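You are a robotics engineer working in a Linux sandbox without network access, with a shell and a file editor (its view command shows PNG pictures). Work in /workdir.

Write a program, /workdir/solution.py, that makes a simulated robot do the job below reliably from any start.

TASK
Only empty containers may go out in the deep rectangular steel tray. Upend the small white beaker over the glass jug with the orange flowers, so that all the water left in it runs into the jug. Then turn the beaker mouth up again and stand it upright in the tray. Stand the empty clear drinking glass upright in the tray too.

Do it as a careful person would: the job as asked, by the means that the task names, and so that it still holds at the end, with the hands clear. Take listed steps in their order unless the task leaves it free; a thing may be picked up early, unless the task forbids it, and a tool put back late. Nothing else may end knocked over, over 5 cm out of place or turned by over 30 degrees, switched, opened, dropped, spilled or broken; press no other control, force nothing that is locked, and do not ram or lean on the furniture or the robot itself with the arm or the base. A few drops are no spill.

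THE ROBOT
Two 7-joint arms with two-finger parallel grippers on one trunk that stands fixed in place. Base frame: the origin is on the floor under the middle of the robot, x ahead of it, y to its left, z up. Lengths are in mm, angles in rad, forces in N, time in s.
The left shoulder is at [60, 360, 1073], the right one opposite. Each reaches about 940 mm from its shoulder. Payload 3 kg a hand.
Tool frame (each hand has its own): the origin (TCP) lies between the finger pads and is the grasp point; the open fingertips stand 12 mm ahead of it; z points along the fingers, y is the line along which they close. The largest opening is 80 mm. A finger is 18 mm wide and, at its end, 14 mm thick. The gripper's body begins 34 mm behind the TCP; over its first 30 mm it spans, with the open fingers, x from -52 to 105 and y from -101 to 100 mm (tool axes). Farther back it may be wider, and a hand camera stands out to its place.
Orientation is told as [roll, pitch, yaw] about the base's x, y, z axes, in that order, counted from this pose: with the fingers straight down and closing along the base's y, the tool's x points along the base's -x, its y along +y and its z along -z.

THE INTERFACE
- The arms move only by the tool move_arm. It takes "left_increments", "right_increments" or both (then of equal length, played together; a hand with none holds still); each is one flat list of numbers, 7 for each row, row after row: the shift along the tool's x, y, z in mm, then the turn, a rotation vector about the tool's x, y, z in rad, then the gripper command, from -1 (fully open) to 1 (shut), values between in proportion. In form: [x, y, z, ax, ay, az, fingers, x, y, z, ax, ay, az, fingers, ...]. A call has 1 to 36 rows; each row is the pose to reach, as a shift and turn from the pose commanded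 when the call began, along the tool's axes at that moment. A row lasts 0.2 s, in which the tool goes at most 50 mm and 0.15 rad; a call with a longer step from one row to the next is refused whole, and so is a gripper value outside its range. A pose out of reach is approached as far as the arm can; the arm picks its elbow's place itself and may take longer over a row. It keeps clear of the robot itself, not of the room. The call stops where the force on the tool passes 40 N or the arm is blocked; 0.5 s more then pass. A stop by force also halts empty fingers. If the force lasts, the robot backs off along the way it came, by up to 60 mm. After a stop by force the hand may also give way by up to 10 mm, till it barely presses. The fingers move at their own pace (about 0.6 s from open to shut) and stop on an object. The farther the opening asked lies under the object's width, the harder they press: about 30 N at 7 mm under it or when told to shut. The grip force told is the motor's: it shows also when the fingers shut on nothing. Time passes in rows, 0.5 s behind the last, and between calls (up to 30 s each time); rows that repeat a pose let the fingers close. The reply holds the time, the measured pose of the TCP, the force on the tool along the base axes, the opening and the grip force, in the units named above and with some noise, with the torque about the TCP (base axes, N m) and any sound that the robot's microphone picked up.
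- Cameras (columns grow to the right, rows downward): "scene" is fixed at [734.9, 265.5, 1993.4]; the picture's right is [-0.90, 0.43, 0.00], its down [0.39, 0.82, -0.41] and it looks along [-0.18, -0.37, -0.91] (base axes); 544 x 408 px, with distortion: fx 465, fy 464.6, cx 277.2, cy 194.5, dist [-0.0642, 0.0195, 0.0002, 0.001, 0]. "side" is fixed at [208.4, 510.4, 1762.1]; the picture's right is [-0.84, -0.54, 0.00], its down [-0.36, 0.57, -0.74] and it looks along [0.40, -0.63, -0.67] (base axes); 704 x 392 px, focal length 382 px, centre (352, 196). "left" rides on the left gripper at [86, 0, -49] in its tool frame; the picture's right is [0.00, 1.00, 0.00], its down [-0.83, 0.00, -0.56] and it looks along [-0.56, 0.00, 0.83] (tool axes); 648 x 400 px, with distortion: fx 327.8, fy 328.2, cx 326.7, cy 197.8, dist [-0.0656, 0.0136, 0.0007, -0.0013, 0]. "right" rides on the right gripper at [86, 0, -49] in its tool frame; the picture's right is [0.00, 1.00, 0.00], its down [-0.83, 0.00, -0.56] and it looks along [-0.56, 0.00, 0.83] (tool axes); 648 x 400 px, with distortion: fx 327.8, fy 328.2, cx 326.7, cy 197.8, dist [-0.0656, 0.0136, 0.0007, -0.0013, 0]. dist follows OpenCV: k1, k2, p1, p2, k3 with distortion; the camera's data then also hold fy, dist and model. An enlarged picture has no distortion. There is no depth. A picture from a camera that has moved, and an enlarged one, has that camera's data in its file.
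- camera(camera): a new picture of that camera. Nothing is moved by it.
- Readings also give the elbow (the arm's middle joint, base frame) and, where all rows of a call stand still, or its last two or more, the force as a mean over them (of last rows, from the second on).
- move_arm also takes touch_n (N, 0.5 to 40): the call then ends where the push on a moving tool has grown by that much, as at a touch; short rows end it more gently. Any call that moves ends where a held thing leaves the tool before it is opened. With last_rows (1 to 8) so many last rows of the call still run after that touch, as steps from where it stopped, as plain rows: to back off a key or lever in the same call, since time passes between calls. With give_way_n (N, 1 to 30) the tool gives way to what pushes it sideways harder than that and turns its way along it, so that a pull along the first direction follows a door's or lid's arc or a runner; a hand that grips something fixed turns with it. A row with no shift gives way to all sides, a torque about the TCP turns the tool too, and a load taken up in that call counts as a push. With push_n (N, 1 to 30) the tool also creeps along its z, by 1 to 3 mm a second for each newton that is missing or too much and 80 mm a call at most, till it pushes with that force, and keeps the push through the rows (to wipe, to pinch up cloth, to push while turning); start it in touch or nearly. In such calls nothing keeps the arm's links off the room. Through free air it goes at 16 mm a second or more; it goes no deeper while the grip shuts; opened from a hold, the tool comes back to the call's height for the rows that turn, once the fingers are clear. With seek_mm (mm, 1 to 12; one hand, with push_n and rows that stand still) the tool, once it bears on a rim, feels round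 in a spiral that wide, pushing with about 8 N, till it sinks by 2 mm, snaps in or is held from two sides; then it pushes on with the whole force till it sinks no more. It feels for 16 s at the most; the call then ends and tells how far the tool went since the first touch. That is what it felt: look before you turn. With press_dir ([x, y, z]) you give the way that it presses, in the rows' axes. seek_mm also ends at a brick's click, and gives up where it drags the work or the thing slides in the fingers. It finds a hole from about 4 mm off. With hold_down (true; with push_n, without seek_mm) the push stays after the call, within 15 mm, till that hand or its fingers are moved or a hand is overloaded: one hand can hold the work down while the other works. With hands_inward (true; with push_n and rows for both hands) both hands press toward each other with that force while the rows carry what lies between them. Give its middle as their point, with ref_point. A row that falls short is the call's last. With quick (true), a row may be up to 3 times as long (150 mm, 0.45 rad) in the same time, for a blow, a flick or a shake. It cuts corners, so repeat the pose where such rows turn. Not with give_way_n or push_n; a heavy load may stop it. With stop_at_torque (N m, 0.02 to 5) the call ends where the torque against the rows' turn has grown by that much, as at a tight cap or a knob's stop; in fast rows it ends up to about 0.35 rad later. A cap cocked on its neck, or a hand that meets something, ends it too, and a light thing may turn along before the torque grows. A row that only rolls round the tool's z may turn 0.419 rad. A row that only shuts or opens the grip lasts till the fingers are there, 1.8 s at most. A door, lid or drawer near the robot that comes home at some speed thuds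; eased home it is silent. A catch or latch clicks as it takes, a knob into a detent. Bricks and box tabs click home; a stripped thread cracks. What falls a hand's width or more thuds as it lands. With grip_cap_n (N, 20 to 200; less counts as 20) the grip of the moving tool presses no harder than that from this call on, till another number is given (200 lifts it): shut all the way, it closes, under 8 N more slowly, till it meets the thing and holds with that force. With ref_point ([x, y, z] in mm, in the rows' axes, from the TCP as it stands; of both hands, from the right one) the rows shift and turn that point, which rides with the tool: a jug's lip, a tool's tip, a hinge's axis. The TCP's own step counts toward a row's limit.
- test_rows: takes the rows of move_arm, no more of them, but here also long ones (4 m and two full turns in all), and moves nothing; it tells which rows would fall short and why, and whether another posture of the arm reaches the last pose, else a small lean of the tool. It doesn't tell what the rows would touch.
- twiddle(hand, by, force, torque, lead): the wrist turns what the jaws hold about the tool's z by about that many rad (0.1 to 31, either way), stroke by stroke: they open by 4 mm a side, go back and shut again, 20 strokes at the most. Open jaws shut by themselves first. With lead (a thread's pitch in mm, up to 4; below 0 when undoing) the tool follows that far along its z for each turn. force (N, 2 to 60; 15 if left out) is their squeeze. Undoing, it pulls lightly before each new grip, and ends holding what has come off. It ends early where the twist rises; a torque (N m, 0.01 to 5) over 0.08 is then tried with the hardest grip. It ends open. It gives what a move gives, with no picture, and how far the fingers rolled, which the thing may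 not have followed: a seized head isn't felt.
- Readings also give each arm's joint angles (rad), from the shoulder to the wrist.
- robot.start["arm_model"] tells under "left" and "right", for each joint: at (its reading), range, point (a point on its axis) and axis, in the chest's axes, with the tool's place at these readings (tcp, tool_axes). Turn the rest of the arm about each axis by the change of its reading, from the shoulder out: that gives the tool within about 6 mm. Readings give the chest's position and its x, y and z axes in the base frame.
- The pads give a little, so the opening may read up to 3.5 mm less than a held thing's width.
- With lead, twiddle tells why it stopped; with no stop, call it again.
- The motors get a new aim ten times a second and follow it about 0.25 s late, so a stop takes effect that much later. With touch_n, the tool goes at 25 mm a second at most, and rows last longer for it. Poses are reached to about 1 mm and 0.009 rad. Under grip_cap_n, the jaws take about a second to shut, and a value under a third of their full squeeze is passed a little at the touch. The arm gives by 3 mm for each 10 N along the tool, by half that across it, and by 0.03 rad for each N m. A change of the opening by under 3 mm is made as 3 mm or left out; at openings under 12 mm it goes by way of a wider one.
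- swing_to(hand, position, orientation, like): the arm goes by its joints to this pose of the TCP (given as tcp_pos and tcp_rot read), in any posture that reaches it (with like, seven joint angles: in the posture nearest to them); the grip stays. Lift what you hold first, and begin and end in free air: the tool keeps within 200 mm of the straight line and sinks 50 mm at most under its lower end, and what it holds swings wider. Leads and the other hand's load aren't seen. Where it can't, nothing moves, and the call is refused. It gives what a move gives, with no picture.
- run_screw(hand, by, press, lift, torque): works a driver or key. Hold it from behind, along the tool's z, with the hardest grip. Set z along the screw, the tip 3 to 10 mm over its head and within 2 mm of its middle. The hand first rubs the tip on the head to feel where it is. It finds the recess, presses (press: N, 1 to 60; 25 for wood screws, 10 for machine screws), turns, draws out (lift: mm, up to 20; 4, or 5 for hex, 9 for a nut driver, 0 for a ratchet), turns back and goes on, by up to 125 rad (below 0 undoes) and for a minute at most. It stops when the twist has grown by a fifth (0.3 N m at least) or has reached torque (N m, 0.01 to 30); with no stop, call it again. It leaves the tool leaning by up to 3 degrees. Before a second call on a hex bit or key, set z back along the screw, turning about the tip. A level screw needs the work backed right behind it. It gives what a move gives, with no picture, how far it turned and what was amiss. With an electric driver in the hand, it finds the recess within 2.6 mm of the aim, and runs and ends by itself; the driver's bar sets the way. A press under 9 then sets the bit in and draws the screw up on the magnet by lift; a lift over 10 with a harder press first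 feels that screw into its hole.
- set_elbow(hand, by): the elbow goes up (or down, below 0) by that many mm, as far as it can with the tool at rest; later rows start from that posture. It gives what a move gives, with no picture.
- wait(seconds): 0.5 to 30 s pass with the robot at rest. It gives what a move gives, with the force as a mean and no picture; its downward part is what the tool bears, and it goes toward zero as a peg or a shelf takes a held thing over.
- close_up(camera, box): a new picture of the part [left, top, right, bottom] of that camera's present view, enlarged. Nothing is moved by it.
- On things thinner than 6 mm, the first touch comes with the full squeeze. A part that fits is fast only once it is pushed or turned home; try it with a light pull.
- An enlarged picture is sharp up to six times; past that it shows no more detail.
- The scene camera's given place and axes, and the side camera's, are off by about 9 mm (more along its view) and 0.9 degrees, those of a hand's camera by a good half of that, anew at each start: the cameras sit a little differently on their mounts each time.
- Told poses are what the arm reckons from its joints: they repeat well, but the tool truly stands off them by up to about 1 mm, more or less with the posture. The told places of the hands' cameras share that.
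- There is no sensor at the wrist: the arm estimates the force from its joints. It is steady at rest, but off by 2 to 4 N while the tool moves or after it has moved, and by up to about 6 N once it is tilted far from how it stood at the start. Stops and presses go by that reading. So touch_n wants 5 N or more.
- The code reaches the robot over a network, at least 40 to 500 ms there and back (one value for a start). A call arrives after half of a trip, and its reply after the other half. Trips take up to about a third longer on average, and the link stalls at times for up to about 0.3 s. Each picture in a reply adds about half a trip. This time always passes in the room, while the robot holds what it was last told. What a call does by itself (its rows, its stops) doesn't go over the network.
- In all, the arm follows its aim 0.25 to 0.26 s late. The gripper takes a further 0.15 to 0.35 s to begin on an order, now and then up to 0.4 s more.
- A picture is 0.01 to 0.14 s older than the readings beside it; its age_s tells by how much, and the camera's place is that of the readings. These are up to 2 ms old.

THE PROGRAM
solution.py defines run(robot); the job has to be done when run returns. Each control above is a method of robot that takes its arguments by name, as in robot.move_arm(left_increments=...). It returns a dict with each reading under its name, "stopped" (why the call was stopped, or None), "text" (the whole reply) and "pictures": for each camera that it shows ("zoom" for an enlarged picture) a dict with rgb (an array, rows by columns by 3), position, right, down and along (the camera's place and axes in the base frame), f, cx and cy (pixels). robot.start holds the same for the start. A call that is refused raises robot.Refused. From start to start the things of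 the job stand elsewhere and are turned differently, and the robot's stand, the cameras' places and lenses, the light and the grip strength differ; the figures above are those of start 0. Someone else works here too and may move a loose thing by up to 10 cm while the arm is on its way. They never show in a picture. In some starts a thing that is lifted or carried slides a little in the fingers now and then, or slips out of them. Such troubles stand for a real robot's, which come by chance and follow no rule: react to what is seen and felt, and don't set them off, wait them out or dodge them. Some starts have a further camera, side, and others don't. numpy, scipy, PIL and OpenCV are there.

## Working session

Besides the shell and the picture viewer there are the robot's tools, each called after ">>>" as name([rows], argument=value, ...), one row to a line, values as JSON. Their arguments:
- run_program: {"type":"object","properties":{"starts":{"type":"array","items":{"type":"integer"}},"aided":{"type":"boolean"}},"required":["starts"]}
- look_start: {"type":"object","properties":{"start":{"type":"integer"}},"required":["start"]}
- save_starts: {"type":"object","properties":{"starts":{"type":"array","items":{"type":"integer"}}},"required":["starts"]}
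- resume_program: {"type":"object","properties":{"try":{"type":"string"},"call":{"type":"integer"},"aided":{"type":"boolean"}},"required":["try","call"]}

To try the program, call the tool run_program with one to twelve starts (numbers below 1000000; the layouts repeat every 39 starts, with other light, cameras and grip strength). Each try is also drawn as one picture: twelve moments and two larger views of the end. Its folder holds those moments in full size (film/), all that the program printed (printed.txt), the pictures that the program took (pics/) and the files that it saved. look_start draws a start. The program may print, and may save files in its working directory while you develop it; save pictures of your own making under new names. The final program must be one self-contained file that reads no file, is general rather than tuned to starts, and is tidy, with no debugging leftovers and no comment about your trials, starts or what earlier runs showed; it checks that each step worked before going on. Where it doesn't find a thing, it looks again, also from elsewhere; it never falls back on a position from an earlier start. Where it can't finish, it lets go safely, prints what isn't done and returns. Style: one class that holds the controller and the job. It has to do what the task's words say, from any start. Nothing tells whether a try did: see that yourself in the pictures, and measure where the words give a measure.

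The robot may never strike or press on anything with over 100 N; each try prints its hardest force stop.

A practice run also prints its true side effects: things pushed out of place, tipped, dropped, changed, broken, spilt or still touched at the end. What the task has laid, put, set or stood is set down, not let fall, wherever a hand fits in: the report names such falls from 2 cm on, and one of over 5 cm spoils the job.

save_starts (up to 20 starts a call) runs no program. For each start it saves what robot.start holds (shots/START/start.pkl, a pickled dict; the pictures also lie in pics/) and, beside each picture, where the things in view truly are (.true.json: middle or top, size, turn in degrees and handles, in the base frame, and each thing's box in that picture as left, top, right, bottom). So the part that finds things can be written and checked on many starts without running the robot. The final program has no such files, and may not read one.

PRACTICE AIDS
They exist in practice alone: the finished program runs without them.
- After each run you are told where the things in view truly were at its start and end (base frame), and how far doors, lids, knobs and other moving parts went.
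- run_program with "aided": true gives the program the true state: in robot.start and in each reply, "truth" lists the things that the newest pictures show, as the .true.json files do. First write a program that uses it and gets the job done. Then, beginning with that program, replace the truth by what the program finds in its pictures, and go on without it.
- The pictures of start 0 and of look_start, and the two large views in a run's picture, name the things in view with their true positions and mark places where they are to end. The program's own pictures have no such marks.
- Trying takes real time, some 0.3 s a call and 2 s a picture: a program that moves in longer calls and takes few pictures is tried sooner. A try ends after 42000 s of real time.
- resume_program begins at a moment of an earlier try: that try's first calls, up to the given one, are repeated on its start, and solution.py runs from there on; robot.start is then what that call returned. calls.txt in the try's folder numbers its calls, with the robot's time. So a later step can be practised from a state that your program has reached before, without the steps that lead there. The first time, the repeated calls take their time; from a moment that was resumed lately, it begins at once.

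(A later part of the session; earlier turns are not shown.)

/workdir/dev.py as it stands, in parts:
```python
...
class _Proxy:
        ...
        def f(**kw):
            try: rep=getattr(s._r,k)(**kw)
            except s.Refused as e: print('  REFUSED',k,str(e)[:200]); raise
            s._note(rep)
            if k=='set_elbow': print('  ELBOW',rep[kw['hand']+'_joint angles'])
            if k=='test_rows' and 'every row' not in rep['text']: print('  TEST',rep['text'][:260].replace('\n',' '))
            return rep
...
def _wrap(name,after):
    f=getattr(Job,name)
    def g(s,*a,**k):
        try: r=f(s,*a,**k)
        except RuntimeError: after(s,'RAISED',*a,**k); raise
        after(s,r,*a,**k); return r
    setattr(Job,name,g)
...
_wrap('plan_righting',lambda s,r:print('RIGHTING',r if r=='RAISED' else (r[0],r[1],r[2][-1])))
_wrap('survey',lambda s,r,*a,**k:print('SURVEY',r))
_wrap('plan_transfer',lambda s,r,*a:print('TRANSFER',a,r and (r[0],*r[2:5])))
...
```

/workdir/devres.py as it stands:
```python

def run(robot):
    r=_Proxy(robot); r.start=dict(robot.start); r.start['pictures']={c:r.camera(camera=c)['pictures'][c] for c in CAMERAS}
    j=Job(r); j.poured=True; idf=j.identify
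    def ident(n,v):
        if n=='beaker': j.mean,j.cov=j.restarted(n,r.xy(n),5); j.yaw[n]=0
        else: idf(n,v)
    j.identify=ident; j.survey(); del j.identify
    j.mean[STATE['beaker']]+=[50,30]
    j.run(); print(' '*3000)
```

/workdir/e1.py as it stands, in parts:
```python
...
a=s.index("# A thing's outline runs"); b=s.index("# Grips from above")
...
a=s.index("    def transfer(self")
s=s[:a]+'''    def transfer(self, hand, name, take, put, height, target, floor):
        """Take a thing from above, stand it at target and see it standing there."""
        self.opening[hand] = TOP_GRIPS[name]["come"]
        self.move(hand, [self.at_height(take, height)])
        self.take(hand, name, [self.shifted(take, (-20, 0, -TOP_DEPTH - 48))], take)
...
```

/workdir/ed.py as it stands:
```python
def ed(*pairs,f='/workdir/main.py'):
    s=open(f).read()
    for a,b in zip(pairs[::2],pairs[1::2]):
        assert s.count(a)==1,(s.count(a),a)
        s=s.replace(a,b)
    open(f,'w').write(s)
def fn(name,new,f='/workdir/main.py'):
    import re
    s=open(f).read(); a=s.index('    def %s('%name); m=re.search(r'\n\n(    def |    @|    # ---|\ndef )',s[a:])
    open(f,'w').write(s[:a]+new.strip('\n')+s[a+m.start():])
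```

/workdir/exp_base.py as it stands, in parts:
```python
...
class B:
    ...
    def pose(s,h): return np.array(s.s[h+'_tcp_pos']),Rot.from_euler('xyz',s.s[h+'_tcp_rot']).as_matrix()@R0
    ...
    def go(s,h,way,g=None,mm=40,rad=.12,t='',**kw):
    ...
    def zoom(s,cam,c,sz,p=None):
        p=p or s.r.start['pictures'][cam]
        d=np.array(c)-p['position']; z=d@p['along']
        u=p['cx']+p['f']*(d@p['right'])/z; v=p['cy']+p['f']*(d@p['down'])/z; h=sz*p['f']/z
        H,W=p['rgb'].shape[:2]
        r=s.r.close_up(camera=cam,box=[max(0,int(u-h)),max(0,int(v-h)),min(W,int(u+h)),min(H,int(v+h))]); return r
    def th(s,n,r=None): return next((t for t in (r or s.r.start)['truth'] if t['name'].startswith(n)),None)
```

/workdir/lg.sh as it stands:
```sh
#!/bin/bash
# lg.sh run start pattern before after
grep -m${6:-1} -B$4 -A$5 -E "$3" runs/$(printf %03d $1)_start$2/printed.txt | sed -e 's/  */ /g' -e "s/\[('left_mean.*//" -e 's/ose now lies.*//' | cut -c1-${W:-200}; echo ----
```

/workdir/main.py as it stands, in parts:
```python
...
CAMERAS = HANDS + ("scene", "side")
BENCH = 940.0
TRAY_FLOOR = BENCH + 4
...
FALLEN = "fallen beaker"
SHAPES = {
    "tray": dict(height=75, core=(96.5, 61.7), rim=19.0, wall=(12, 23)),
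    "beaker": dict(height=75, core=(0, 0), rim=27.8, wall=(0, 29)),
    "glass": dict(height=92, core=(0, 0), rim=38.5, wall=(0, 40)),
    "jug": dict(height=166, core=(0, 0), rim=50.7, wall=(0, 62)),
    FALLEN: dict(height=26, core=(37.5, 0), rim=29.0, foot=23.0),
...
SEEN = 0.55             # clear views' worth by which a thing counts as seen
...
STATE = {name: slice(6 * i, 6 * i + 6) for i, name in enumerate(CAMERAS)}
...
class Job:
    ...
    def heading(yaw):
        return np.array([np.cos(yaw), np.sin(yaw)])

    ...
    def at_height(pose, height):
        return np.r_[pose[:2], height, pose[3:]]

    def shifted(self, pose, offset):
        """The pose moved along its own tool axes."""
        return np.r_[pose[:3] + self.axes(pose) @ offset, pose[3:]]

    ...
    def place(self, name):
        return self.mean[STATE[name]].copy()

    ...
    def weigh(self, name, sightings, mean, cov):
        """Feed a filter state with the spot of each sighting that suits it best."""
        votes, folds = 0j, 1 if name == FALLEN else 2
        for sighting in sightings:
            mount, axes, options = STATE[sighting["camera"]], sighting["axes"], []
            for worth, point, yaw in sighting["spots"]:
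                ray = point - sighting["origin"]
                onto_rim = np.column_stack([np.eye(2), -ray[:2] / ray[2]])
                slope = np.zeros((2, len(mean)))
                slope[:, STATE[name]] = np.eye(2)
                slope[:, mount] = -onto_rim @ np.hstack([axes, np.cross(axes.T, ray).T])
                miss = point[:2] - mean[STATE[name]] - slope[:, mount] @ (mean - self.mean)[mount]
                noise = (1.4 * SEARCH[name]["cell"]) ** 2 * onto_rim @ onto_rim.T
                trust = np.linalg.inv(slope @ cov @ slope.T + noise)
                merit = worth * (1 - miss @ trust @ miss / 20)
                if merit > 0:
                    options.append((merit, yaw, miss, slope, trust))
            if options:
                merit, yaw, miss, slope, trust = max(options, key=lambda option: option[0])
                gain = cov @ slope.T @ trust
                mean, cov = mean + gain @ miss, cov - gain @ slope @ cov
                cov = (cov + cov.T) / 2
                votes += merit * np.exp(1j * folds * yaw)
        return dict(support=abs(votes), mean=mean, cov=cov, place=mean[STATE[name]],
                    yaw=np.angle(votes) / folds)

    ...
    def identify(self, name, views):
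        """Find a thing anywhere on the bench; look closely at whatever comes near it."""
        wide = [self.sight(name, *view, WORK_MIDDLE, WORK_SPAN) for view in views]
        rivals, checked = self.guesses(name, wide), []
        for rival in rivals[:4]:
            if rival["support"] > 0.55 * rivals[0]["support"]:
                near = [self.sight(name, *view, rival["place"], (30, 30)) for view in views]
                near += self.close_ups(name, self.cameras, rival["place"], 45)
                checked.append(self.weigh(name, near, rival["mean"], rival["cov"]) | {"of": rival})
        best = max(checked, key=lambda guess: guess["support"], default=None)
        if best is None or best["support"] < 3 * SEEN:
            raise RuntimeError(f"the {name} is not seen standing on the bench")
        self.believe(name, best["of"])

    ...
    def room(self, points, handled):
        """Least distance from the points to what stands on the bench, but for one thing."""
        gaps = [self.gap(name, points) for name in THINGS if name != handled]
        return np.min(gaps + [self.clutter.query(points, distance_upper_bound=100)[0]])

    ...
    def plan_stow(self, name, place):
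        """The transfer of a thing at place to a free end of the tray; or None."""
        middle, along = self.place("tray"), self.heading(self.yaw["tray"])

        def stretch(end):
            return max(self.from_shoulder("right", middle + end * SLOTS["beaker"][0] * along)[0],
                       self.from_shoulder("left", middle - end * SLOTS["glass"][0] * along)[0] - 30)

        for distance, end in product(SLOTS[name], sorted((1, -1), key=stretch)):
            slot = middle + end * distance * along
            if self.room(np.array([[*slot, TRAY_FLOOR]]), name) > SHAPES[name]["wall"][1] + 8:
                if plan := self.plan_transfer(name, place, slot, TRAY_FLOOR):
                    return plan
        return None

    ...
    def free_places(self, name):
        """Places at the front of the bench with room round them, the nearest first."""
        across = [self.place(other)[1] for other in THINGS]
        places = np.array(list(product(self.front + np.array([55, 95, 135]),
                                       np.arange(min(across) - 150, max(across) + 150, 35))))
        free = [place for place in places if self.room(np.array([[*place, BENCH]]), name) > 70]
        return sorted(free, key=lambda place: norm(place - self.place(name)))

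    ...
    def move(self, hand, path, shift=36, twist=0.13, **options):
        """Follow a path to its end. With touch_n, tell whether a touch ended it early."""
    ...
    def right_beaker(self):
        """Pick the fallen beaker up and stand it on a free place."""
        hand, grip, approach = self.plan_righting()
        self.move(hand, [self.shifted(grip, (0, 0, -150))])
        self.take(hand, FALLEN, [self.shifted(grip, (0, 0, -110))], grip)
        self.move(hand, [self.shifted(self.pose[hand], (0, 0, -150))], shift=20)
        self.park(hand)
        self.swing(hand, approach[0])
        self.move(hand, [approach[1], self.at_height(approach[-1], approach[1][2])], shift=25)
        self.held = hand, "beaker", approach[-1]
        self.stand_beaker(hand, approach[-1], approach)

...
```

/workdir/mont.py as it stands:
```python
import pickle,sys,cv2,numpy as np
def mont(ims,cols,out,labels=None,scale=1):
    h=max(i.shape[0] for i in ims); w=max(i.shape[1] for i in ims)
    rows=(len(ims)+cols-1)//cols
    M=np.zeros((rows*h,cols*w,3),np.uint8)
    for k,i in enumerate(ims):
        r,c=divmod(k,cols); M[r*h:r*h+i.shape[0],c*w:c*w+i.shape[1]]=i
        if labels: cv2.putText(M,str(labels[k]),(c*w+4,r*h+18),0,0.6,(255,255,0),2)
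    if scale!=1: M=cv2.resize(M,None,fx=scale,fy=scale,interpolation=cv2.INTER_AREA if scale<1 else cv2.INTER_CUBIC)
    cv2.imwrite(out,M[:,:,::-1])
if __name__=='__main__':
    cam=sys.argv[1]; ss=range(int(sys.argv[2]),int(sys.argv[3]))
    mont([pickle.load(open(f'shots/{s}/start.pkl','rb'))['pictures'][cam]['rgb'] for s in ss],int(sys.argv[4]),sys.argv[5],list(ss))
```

```bash
cd /workdir; grep -vE "^  (swing  )?mv|BEL (tray|glass|jug)|gs (tray|glass|jug)" runs/013_start23/printed.txt | sed 's/  */ /g' | cut -c1-200 | head -40; python3 - <<'E'
import cv2,glob
from mont import mont
fs=sorted(glob.glob('runs/013_start23/pics/*.png'))[:16]
mont([cv2.imread(f)[:,:,::-1] for f in fs],4,'v/a.png',[f.split('/')[-1] for f in fs],.6)
E
sed -n 108,135p runs/013_start23/calls.txt | tr '\n' ';'
```

```text
SURVEY None
 gs beaker ri,le,sc,si, []
 gs fallen beaker ri,le,sc,si, [(2.9, 500, -111), (0.34, 428, 66), (0.32, 604, 74)]
BEL fallen beaker sup 2.90 [ 500.34 -111.12] err [-1.66 0.88] yaw -170
 gs fallen beaker ri,le,sc,si, [(3.27, 500, -111), (0.29, 604, 75), (0.27, 430, 69)]
BEL fallen beaker sup 3.26 [ 500.72 -111.07] err [-1.28 0.93] yaw -170
RIGHTING ('right', array([ 486.65, -114.85, 971.81, -1.4 , 1.85, -1.57]), array([ 482.74, -124.25, 991.99, 0.96, 0.25, 3.14]))
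 gs fallen beaker ri, [(0.89, 507, -107), (0.03, 508, -52)]
BEL fallen beaker sup 0.72 [ 504.26 -109.65] err [2.26 2.35] yaw -171
Trouble: the fallen beaker is not in the fingers.
 gs beaker ri,le,sc,si, []
 gs fallen beaker ri,le,sc,si, [(0.31, 607, 75), (0.29, 431, 67), (0.17, 513, -23)]
 gs beaker 12 [(1.2, 700, -341), (0.73, 708, -440), (0.57, 569, 318)]
BEL beaker sup 1.20 [ 700.47 -341.76] err [ 205.47 -188.76] yaw 0
SURVEY None
 gs beaker ri,le, [(0.67, 705, -335), (0.64, 711, -433), (0.31, 705, -243)]
 gs fallen beaker ri,le, [(0.03, 738, -168)]
 gs beaker 12 [(1.29, 708, -438), (1.29, 699, -341), (0.54, 569, 318)]
BEL beaker sup 1.29 [ 699.59 -341.36] err [ 204.59 -188.36] yaw 0
SURVEY None
Trouble: no hand has a free way with the beaker.
 gs beaker 12 [(1.22, 700, -340), (1.16, 708, -438), (0.57, 569, 318)]
BEL beaker sup 1.22 [ 700.43 -340.96] err [ 205.43 -187.96] yaw 0
SURVEY None
Trouble: no hand has a free way with the beaker.
 gs beaker 12 [(1.33, 702, -342), (1.22, 711, -442), (0.67, 569, 320)]
BEL beaker sup 1.33 [ 702.7 -342.57] err [ 207.7 -189.57] yaw 0
SURVEY None
Trouble: no hand has a free way with the beaker.
 gs beaker 12 [(1.27, 707, -438), (1.23, 699, -340), (0.61, 569, 317)]
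BEL beaker sup 1.23 [ 699.6 -340.96] err [ 204.6 -187.96] yaw 0
SURVEY None
Trouble: no hand has a free way with the beaker.
 gs beaker 12 [(1.28, 702, -342), (1.27, 711, -442), (0.64, 569, 320)]
BEL beaker sup 1.28 [ 702.29 -342.55] err [ 207.29 -189.55] yaw 0
SURVEY None
Trouble: no hand has a free way with the beaker.
Not done: standing the beaker in the tray; standing the glass in the tray; seeing both upright in the tray.
 
108 207.8 s move_arm;109 210.2 s move_arm;110 212.2 s move_arm;111 214.0 s move_arm;112 217.7 s move_arm;113 219.3 s move_arm;114 219.5 s camera;115 219.8 s camera;116 220.0 s camera;117 220.3 s camera;118 221.3 s swing_to;119 222.4 s swing_to;120 223.4 s move_arm;121 223.6 s camera;122 224.8 s move_arm;123 224.9 s camera;124 226.1 s move_arm;125 226.2 s camera;126 230.4 s move_arm;127 230.6 s camera;128 234.7 s move_arm;129 234.9 s camera;130 239.9 s swing_to;131 240.9 s move_arm;132 241.1 s camera;133 242.3 s move_arm;134 242.4 s camera;135 243.8 s move_arm;
```

View /workdir/v/a.png

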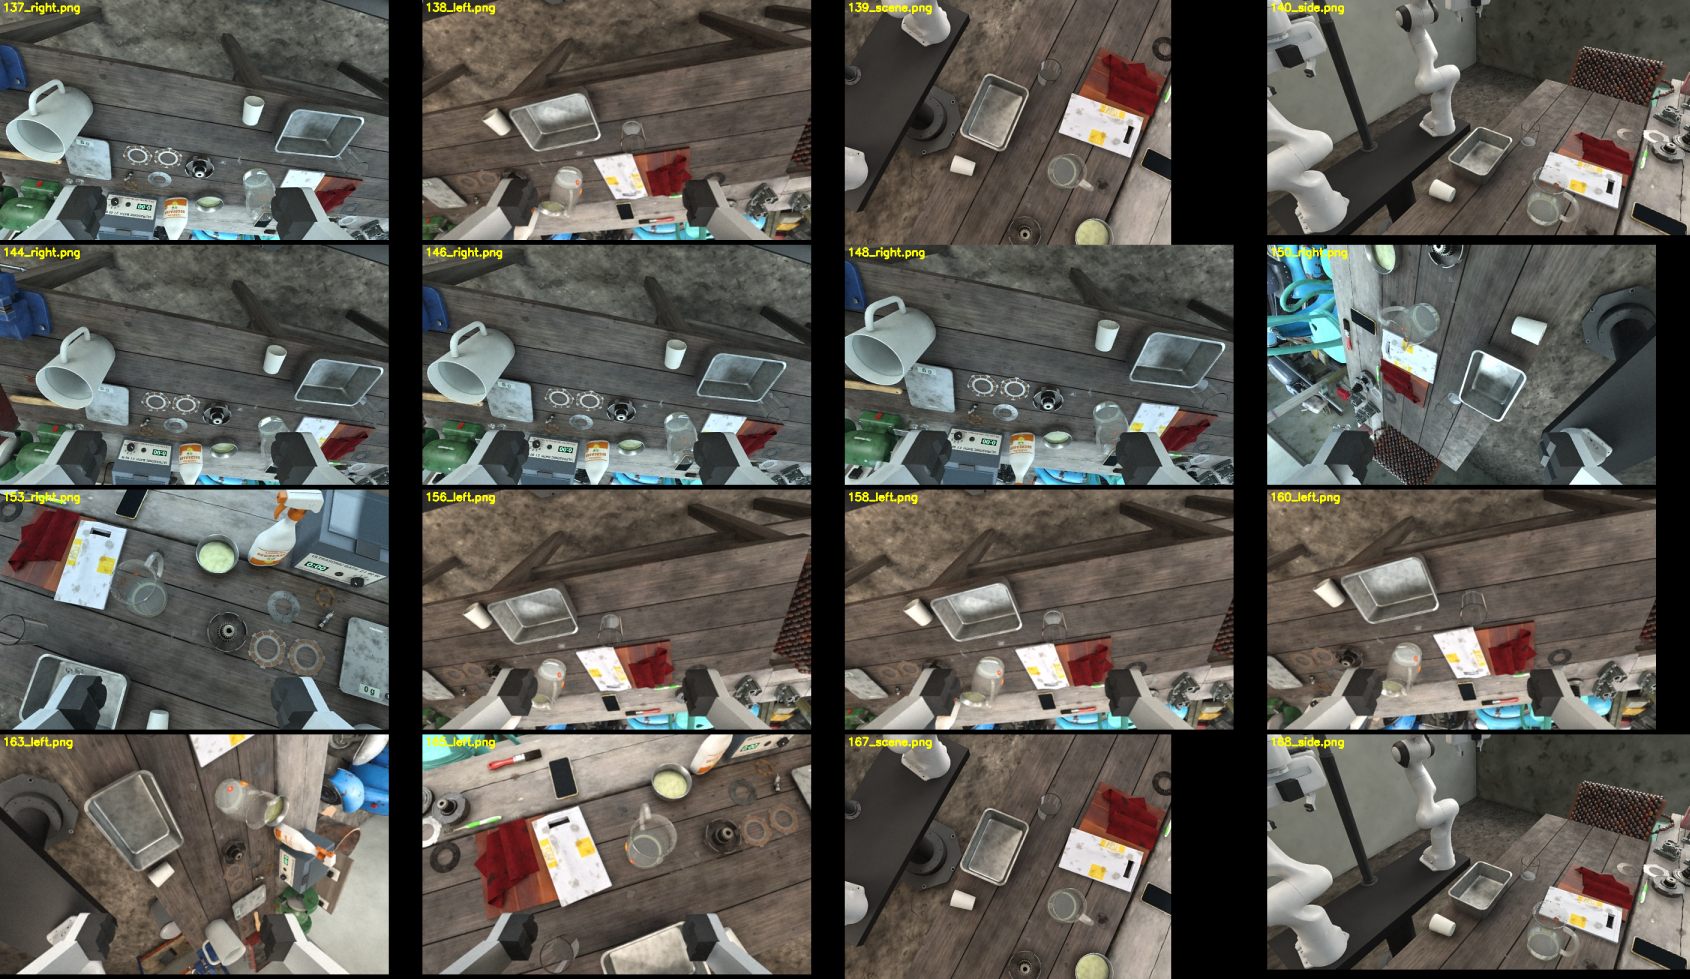

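```bash
cd /workdir && W=260 ./lg.sh 13 23 "RIGHTING" 0 18; awk 'NR>=165 && NR<=200' runs/013_start23/calls.txt | grep -v close_up | tr '\n' ';'; ls runs/013_start23/film
```

```text
RIGHTING ('right', array([ 486.65, -114.85, 971.81, -1.4 , 1.85, -1.57]), array([ 482.74, -124.25, 991.99, 0.96, 0.25, 3.14]))
 mv 345 r [ 493.56 -155.72 1115.96 -1.4 1.85 -1.57] e0.8 q [ 0.18 -0.27 0.15 2.27 0.35 1.12 0.01] F [0.8, 0.7, 1.4] w 79.8 
 mv 346 r [ 491.72 -144.82 1077.52 -1.4 1.85 -1.57] e0.7 q [ 0.2 -0.23 0.17 2.33 0.37 1.02 0.01] F [0.2, 1.0, 2.4] w 79.8 
 gs fallen beaker ri, [(0.89, 507, -107), (0.03, 508, -52)]
BEL fallen beaker sup 0.72 [ 504.26 -109.65] err [2.26 2.35] yaw -171
 mv 350 r [ 492.31 -125.97 1016.01 -1.4 1.85 -1.57] e0.5 q [ 0.22 -0.12 0.2 2.38 0.4 0.85 -0.01] F [1.2, -0.5, 1.5] w 79.8 
 mv 352 r [ 490.19 -113.43 971.81 -1.4 1.85 -1.57] e0.6 q [ 0.24 -0.04 0.22 2.42 0.41 0.72 -0.01] F [0.4, 0.8, 3.0] w 79.8 
 mv 354 r [ 490.19 -113.43 971.81 -1.4 1.85 -1.57] e0.7 q [ 0.24 -0.04 0.22 2.42 0.41 0.72 -0.01] F [0.4, 0.8, 2.9] w 53.3 
 mv 356 r [ 496. -145.9 1085.7 -1.4 1.85 -1.57] e0.0 q [ 0.2 -0.23 0.17 2.3 0.37 1.04 0. ] F [-1.1, 0.1, 0.7] w 0.0 RAISED ng left the tool; the commanded pose is now the measured one [('stopped in row 7 (right hand)', 'the held thing left the tool; the comman
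Trouble: the fallen beaker is not in the fingers.
 mv 362 r [ 300. -330. 1430. 0.2 1.57 0. ] e0.9 q [ 0.12 -0.68 -0. 1.72 0. 2.1 -0.08] F [0.7, 0.3, 0.1] w 0.0 [('heard', 'thud')]
 swing mv 363 r [ 300. -330. 1430. 0.2 1.57 0. ] e0.7 q [ 0.12 -0.68 -0. 1.72 0. 2.11 -0.07] F [0.6, 0.3, 0.3] w 0.0 
 mv 365 r [ 300. -330. 1430. 0.2 1.57 0. ] e0.6 q [ 0.12 -0.68 0. 1.72 0. 2.11 -0.07] F [0.7, -0.4, 0.4] w 79.8 
 gs tray ri,le,sc,si, [(3.87, 515, 101), (0.9, 466, 97), (0.76, 574, 102)]
BEL tray sup 3.87 [515.91 101.26] err [-1.09 0.26] yaw -87
 gs beaker ri,le,sc,si, []
 gs glass ri,le,sc,si, [(3.96, 618, 315), (0.19, 694, 289), (0.14, 690, 339)]
BEL glass sup 3.95 [619.17 315.54] err [-1.83 -0.46] yaw 0
 gs jug ri,le,sc,si, [(2.18, 812, 27), (0.7, 839, -73), (0.36, 803, 0)]
----
180 338.7 s test_rows;181 345.0 s move_arm;182 346.0 s move_arm;184 349.6 s move_arm;185 352.3 s move_arm;186 354.3 s move_arm;187 356.2 s move_arm;188 362.5 s move_arm;189 363.4 s swing_to;190 365.0 s move_arm;00_0s.png
01_74s.png
02_95s.png
03_143s.png
04_210s.png
05_257s.png
06_385s.png
07_478s.png
08_622s.png
09_807s.png
10_897s.png
11_949s.png
```

```bash
cd /workdir && (cat exp_base.py; cat <<'E'

def run(robot):
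    b=B(robot); side=robot.camera(camera='side')['pictures']['side']; robot.camera(camera='right')
    p,R=b.pose('right')
    r=b.zoom('side',p+[0,0,40],110,side); print(b.th('beaker',r))
    for k in range(1,10):
        b.go('right',[(p-R[:,2]*15*k,R)],g=1,mm=20)
        r=b.zoom('side',p+[0,0,40],110,side); t=b.th('beaker',r); print(t and t['centre'])
    print(' '*3000)
E
) > solution.py
```

```text
(no output)
```

>>> resume_program(try="013_start23", call=186, aided=true)

```text
start 23: the program ran to its end; ended at 366 s after 21 calls; force stops 0; side effects: detergent cup tipped; picture: runs/014_start23/film.png
truly, at the start (base frame, mm): beaker of detergent middle [690.0, -19.0, 978.0], turned 134.0 degrees; glass jug middle [837.0, 23.0, 1023.0], turned 171.0 degrees; wash tray top [517.0, 101.0, 944.0], turned 94.0 degrees; tumbler middle [621.0, 316.0, 986.0], turned 34.0 degrees
truly, at the end (base frame, mm): beaker of detergent middle [495.0, -110.0, 966.0], turned -101.0 degrees; glass jug middle [837.0, 23.0, 1023.0], turned 171.0 degrees; wash tray top [517.0, 101.0, 944.0], turned 94.0 degrees; tumbler middle [621.0, 316.0, 986.0], turned 34.0 degrees; steel wash tray middle [517.0, 101.0, 977.0], turned 94.0 degrees; empty clutch basket middle [790.0, -215.0, 966.0], turned -90.0 degrees; cork-lined clutch plate middle [780.0, -340.0, 942.0], turned -60.0 degrees
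```

```bash
cd /workdir && sed -e 's/ q \[[^]]*\]//' runs/014_start23/printed.txt | cut -c1-170 | head -24; python3 - <<'E'
import cv2,glob
from mont import mont
fs=sorted(glob.glob('runs/014_start23/pics/*.png'))[1:]
mont([cv2.imread(f)[:,:,::-1] for f in fs],4,'v/a.png',[f.split('/')[-1] for f in fs],.65)
E
```

```text
{'name': 'beaker of detergent', 'centre': [502.0, -111.0, 966.0], 'size': [58.0, 57.0, 75.0], 'yaw': -106.0, 'tilt': 86, 'foot_top_z': [931.0, 1001.0]}
 355.9 [490.0, -117.6, 985.6] F [-1.2, 1.2, 0.7] w 54.6 0.1 None []
[497.0, -111.0, 966.0]
 357.4 [492.5, -121.2, 1005.2] F [0.1, -0.7, 2.4] w 0.0 35.2 stopped in row 1 (right hand): the held thing left the tool; the commanded pose is now the measured one [('st
[496.0, -110.0, 966.0]
 358.6 [491.9, -126.4, 1014.1] F [0.6, 0.8, -0.2] w 0.0 35.0 None []
[495.0, -110.0, 966.0]
 359.8 [492.1, -130.6, 1030.0] F [-0.5, 1.0, 1.2] w 0.0 34.3 None []
[495.0, -110.0, 966.0]
 360.9 [493.6, -133.2, 1044.4] F [-0.7, 0.4, 0.8] w 0.0 34.6 None []
[495.0, -110.0, 966.0]
 362.0 [493.5, -137.8, 1058.3] F [0.0, 0.7, 0.3] w 0.0 34.7 None []
[495.0, -110.0, 966.0]
 363.2 [495.2, -142.7, 1073.3] F [1.3, -0.3, -0.2] w 0.0 34.9 None []
[495.0, -110.0, 966.0]
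 364.3 [494.7, -145.7, 1087.7] F [1.3, 0.6, 0.7] w 0.0 34.8 None []
[495.0, -110.0, 966.0]
 365.4 [495.7, -150.0, 1101.1] F [0.5, 1.1, 0.3] w 0.0 34.9 None []
[495.0, -110.0, 966.0]
                                                                                                                                                                          
```

View /workdir/v/a.png

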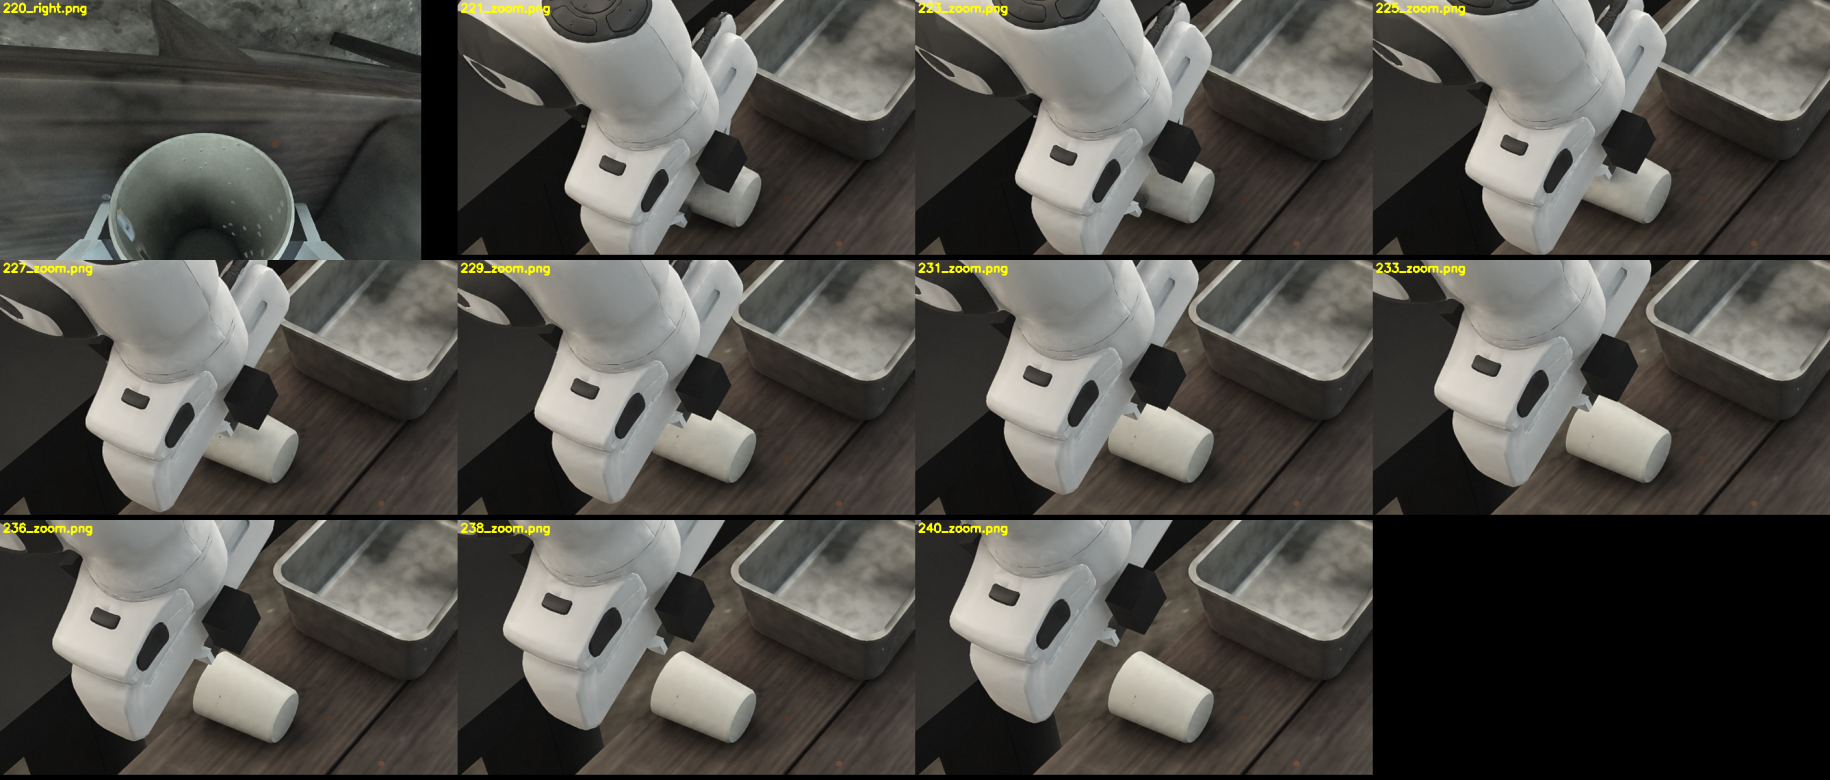

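```bash
cd /workdir && python3 - <<'E'
from ed import ed
ed('''        self.move(hand, [self.shifted(self.pose[hand], (0, 0, -150))], shift=20)
''','''        self.move(hand, [self.at_height(self.pose[hand], BENCH + 165)], shift=20)
''',
'''        middle, along = self.place("tray"), self.heading(self.yaw["tray"])

''','''        middle, along = self.place("tray"), self.heading(self.yaw["tray"])
        other = self.place("glass" if name == "beaker" else "beaker")

''',
'if self.room(np.array([[*slot, TRAY_FLOOR]]), name) > SHAPES[name]["wall"][1] + 8:','if norm(slot - other) > SHAPES["beaker"]["rim"] + SHAPES["glass"]["rim"] + 12:',
'''"""Places at the front of the bench with room round them, the nearest first."""''','''"""Places with room round them; first those near the thing and away from the edge."""''',
'norm(place - self.place(name)))','norm(place - self.place(name)) - 1.5 * place[0])',
'votes, folds = 0j, 1 if name == FALLEN else 2','''votes, folds = 0j, 1 if name == FALLEN else 2
        by_camera = dict.fromkeys(CAMERAS, 0.0)''',
'''                votes += merit * np.exp(1j * folds * yaw)
''','''                votes += merit * np.exp(1j * folds * yaw)
                by_camera[sighting["camera"]] += merit
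''',
'''        return dict(support=abs(votes), mean=mean, cov=cov, place=mean[STATE[name]],
                    yaw=np.angle(votes) / folds)''','''        return dict(support=abs(votes), cameras=sum(min(1, part) for part in by_camera.values()),
                    mean=mean, cov=cov, place=mean[STATE[name]], yaw=np.angle(votes) / folds)''',
'if best is None or best["support"] < 3 * SEEN:','if best is None or best["support"] < 4 * SEEN or best["cameras"] < 1 + SEEN:')
s=open('dev.py').read()
s=s.replace("_wrap('survey'","_wrap('weigh',lambda s,r,n,S,*a:len(S)>10+len(s.cameras[2:]) and print('   CHK',n,'%.2f cams %.2f'%(r['support'],r['cameras']),r['place']))\n_wrap('survey'")
open('dev.py','w').write(s)
E
python3 t3.py | sed 's/ low1152//'; cat main.py dev.py devres.py > solution.py; tail -1 runs/014_start23/calls.txt
```

```text
0|POUR r d0.45 sl0.40 sh0|b r z165 r512>636 rm 43 11|g l z165 r721>575 rm 25 12|1s
1|POUR r d0.45 sl0.40 sh0|b r z165 r495>709 rm 86 12|g l z165 r530>695 rm 52 12|1s
2|POUR r d0.45 sl0.40 sh0|b r z165 r491>661 rm 159 12|g l z165 r630>619 rm 34 12|1s
3|POUR r d0.45 sl0.30 sh6|b r z165 r577>634 rm 82 12|g l z165 r502>700 rm 46 12|1s
4|b r z165 r537>576 rm 27 134 STAGE[ 635. -324.]|POUR l d-0.25 sl-0.40 sh0|b r z165 r576>700 rm 134 12|g l z165 r532>678 rm 79 12|2s
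5|POUR r d0.45 sl0.40 sh0|b r z165 r504>644 rm 130 12|g l z165 r520>652 rm 183 12|1s
6|POUR r d0.55 sl0.40 sh0|b r z165 r449>513 rm 13 12|g l z165 r393>645 rm 81 12|1s
7|POUR r d1.26 sl0.40 sh0|b r z165 r428>450 rm 17 12|g l z165 r475>660 rm 267 12|1s
8|POUR r d0.45 sl0.40 sh0|b r z165 r481>603 rm 35 12|g l z165 r533>604 rm 103 12|1s
9|POUR r d0.45 sl0.40 sh0|b r z165 r475>664 rm 108 12|g l z165 r471>626 rm 112 12|1s
10|POUR r d0.45 sl0.30 sh6|b r z165 r545>725 rm 25 12|g l z165 r554>759 rm 73 12|1s
11|POUR r d0.45 sl0.40 sh0|b r z165 r605>652 rm 132 11|g l z165 r504>622 rm 229 12|1s
12|POUR r d0.45 sl0.40 sh0|b r z165 r576>679 rm 195 12|g l z165 r579>665 rm 102 12|1s
13|POUR r d0.76 sl0.40 sh0|b r z165 r520>600 rm 23 12|g l z165 r457>631 rm 122 12|1s
14|POUR r d-0.96 sl-0.75 sh0|b r z165 r352>578 rm 11 12|g l z165 r415>624 rm 61 12|1s
15|POUR r d0.45 sl0.40 sh0|b r z165 r502>621 rm 96 12|g l z165 r424>620 rm 31 12|1s
16|POUR r d1.06 sl0.40 sh0|b r z165 r320>512 rm 71 12|g l z165 r422>519 rm 28 12|1s
17|POUR r d0.96 sl0.30 sh0|b r z165 r570>571 rm 15 12|g l z165 r468>533 rm 69 12|1s
18|POUR r d0.45 sl0.40 sh0|b r z165 r501>571 rm 164 12|g l z165 r501>650 rm 109 12|1s
19|b r z165 r632>590 rm 53 172 STAGE[ 650. -329.]|POUR l d-0.25 sl-0.30 sh12|b r z165 r590>715 rm 172 12|g l z165 r496>739 rm 38 12|2s
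20|POUR l d0.45 sl0.75 sh0|b r z165 r309>482 rm 89 12|g l z165 r455>588 rm 28 12|1s
21|POUR r d0.55 sl0.40 sh0|b r z165 r443>595 rm 67 12|g l z165 r469>649 rm 77 12|1s
22|POUR l d-0.25 sl-0.40 sh0|b r z165 r389>579 rm 179 12|g l z165 r398>481 rm 115 12|2s
23|b r z165 r716>568 rm 14 32 STAGE[565. -99.]|POUR r d0.45 sl0.40 sh0|b r z165 r568>616 rm 32 12|g l z165 r563>496 rm 26 12|1s
24|POUR r d0.66 sl0.40 sh0|b r z165 r434>526 rm 27 12|g l z165 r549>582 rm 48 12|1s
25|POUR r d0.45 sl0.40 sh0|b r z165 r500>635 rm 171 12|g l z165 r466>433 rm 42 12|1s
26|POUR r d0.45 sl0.40 sh0|b r z165 r543>679 rm 161 12|g l z165 r591>609 rm 90 12|1s
27|POUR r d1.16 sl0.40 sh0|b r z165 r293>393 rm 24 12|g l z165 r335>556 rm 186 12|1s
28|b l z165 r750>524 rm 25 17 STAGE[561. 516.]|POUR l d-1.06 sl-0.40 sh0|b l z165 r524>558 rm 17 12|g l z165 r447>503 rm 48 12|2s
29|POUR r d0.45 sl0.40 sh0|b r z165 r588>557 rm 216 12|g l z165 r453>630 rm 59 12|1s
30|POUR r d0.45 sl0.40 sh0|b r z165 r633>627 rm 124 12|g l z165 r548>657 rm 193 12|1s
31|POUR r d0.55 sl0.40 sh0|b r z165 r441>504 rm 33 12|g l z165 r440>649 rm 155 11|1s
32|b r z165 r608>538 rm 22 111 STAGE[ 588. -253.]|POUR l d-0.25 sl-0.40 sh0|b r z165 r538>695 rm 111 12|g l z165 r472>578 rm 31 12|2s
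33|POUR r d0.45 sl0.40 sh0|b r z165 r457>613 rm 28 11|g l z165 r482>639 rm 60 12|1s
34|POUR r d0.45 sl0.40 sh0|b r z165 r505>588 rm 33 12|g l z165 r394>484 rm 28 12|1s
35|POUR r d0.86 sl0.40 sh0|b r z165 r461>535 rm 21 12|g l z165 r523>642 rm 98 12|1s
36|POUR r d1.16 sl0.40 sh0|b r z165 r310>450 rm 15 12|g l z165 r324>557 rm 118 12|1s
37|POUR l d0.55 sl0.75 sh0|b l z165 r581>506 rm 35 12|g l z165 r461>585 rm 39 11|1s
38|POUR r d0.35 sl0.30 sh6|b r z165 r566>719 rm 30 12|g l z165 r541>698 rm 137 12|1s
207 365.6 s close_up
```

>>> resume_program(try="014_start23", call=206, aided=true)

```text
start 23: the program ran to its end; ended at 603 s after 171 calls; force stops 0; side effects: none; picture: runs/015_start23/film.png
truly, at the start (base frame, mm): beaker of detergent middle [690.0, -19.0, 978.0], turned 134.0 degrees; glass jug middle [837.0, 23.0, 1023.0], turned 171.0 degrees; wash tray top [517.0, 101.0, 944.0], turned 94.0 degrees; tumbler middle [621.0, 316.0, 986.0], turned 34.0 degrees
truly, at the end (base frame, mm): beaker of detergent middle [520.0, 48.0, 982.0], turned 127.0 degrees; glass jug middle [837.0, 23.0, 1023.0], turned 171.0 degrees; wash tray top [517.0, 101.0, 944.0], turned 94.0 degrees; tumbler middle [513.0, 142.0, 990.0], turned 4.0 degrees
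truly, parts that move: degreaser spray trigger turns from 0 (shut) to 20 (open) degrees: -0 at the start, -0 to -0 on the way, -0 at the end
```

```bash
cd /workdir && grep -vE "^  (swing  )?mv|BEL (tray|glass|jug)|gs (tray|glass|jug)" runs/015_start23/printed.txt | sed 's/  */ /g' | cut -c1-180 | head -50
```

```text
 CHK tray 14.52 cams 4.00 [516.25 102.51]
 CHK glass 10.05 cams 4.00 [620.18 314.49]
 CHK jug 6.82 cams 4.00 [812.26 27.1 ]
SURVEY None
 gs beaker ri,le,sc,si, []
 gs fallen beaker ri,le,sc,si, [(2.9, 479, -148), (0.35, 606, 77), (0.32, 429, 65)]
BEL fallen beaker sup 2.90 [ 479.14 -148.71] err [-0.86 1.29] yaw -171
 gs fallen beaker ri,le,sc,si, [(3.36, 479, -147), (0.09, 513, -22), (0.08, 614, 16)]
BEL fallen beaker sup 3.34 [ 479.63 -148.11] err [-0.37 1.89] yaw -171
RIGHTING ('right', array([ 466.39, -151.57, 971.73, -0.84, 1.9 , -1. ]), array([ 562.45, -196.07, 991.99, 0.87, 0.25, 3.14]))
 gs fallen beaker ri, [(0.79, 485, -146)]
BEL fallen beaker sup 0.69 [ 482.83 -147.23] err [2.83 2.77] yaw -171
 gs beaker ri, [(1.0, 562, -197)]
BEL beaker sup 0.96 [ 562.97 -197.24] err [-0.03 0.76] yaw 0
 gs beaker ri,le,sc,si, [(3.93, 562, -197), (0.02, 582, -211)]
BEL beaker sup 3.91 [ 562.26 -197.18] err [-0.74 0.82] yaw 0
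TRANSFER ('beaker', array([ 562.26, -197.22]), array([518.94, 49.41]), 944.0) ('right', array([ 562.26, -197.22, 992. , 0.31, 1.57, 0. ]), array([518.94, 49.41, 996. , 1.13, 1.57, 
 gs beaker ri, [(1.0, 562, -197)]
BEL beaker sup 1.00 [ 562.39 -197.07] err [-0.61 0.93] yaw 0
 gs beaker ri, [(1.0, 518, 49)]
BEL beaker sup 1.00 [518.38 49.6 ] err [-1.62 1.6 ] yaw 0
 gs beaker ri,le,sc,si, [(3.95, 518, 48)]
BEL beaker sup 3.94 [518.77 49.09] err [-1.23 1.09] yaw 0
TRANSFER ('glass', array([619.45, 315.7 ]), array([514.71, 145.03]), 944.0) ('left', array([ 616.53, 278.81, 1009. , -0.08, 1.57, 0. ]), array([ 492.56, 115.39, 1013. , -0.64, 1.57
 gs beaker ri,le,sc,si, [(3.97, 518, 48), (0.28, 518, 134), (0.04, 469, 172)]
BEL beaker sup 3.96 [518.72 48.98] err [-1.28 0.98] yaw 0
Done: the beaker is emptied and stands in the tray with the glass.
 
```

View /workdir/runs/015_start23/film.png

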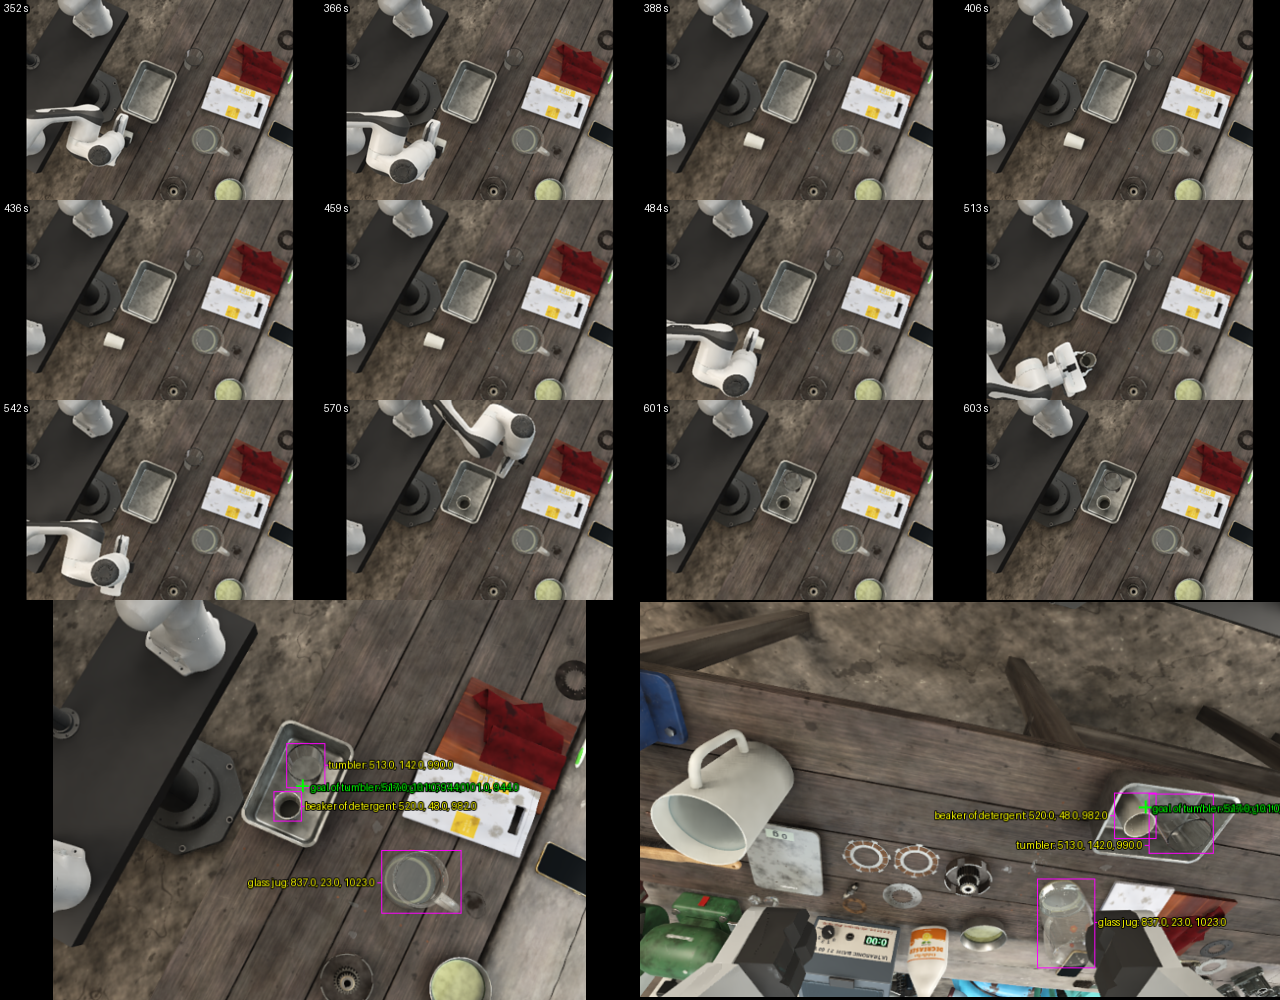

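```bash
cd /workdir && cat main.py dev.py > solution.py && cat > rep.py <<'E'
import sys,glob,re
for d in sorted(glob.glob(f'runs/{int(sys.argv[1]):03d}_*'),key=lambda d:int(d.split('start')[1])):
    T=open(d+'/printed.txt').read(); L=T.splitlines(); s=int(d.split('start')[1]); o=[]
    chk={}
    for l in L:
        m=re.match(r'\s+CHK (\w+) ([\d.]+) cams ([\d.]+)',l)
        if m: chk.setdefault(m[1],[]).append(m[2]+'/'+m[3][:3])
        if l.startswith('POUR'): o.append('pour '+l[7]+re.sub(r'.*\]\), ','',l)[:-1])
        if l.startswith('TRANSFER') and '940.0)' in l: o.append('stage' if not l.endswith('None') else '-')
        if l.startswith(('Trouble','Not done','Traceback','  REFUSED')) or 'Error' in l: o.append('\n     '+l[:170])
        if l.startswith(('Done','RIGHTING','  ELBOW')): o.append(l.split()[0])
    low={}
    for n,v in re.findall(r'BEL (\w+) sup ([\d.]+)',T): low[n]=min(low.get(n,9),float(v))
    q3=max([abs(float(m.split()[2])) for m in re.findall(r' q \[(.*?)\]',T)],default=0)
    print(s,f'({s%39})','T%d S%d'%(T.count('TEST'),T.count('SURVEY')),'q3 %.1f'%q3,*[k[0]+','.join(v) for k,v in chk.items() if k=='jug' or len(v)>1],*o)
E
```

```text
(no output)
```

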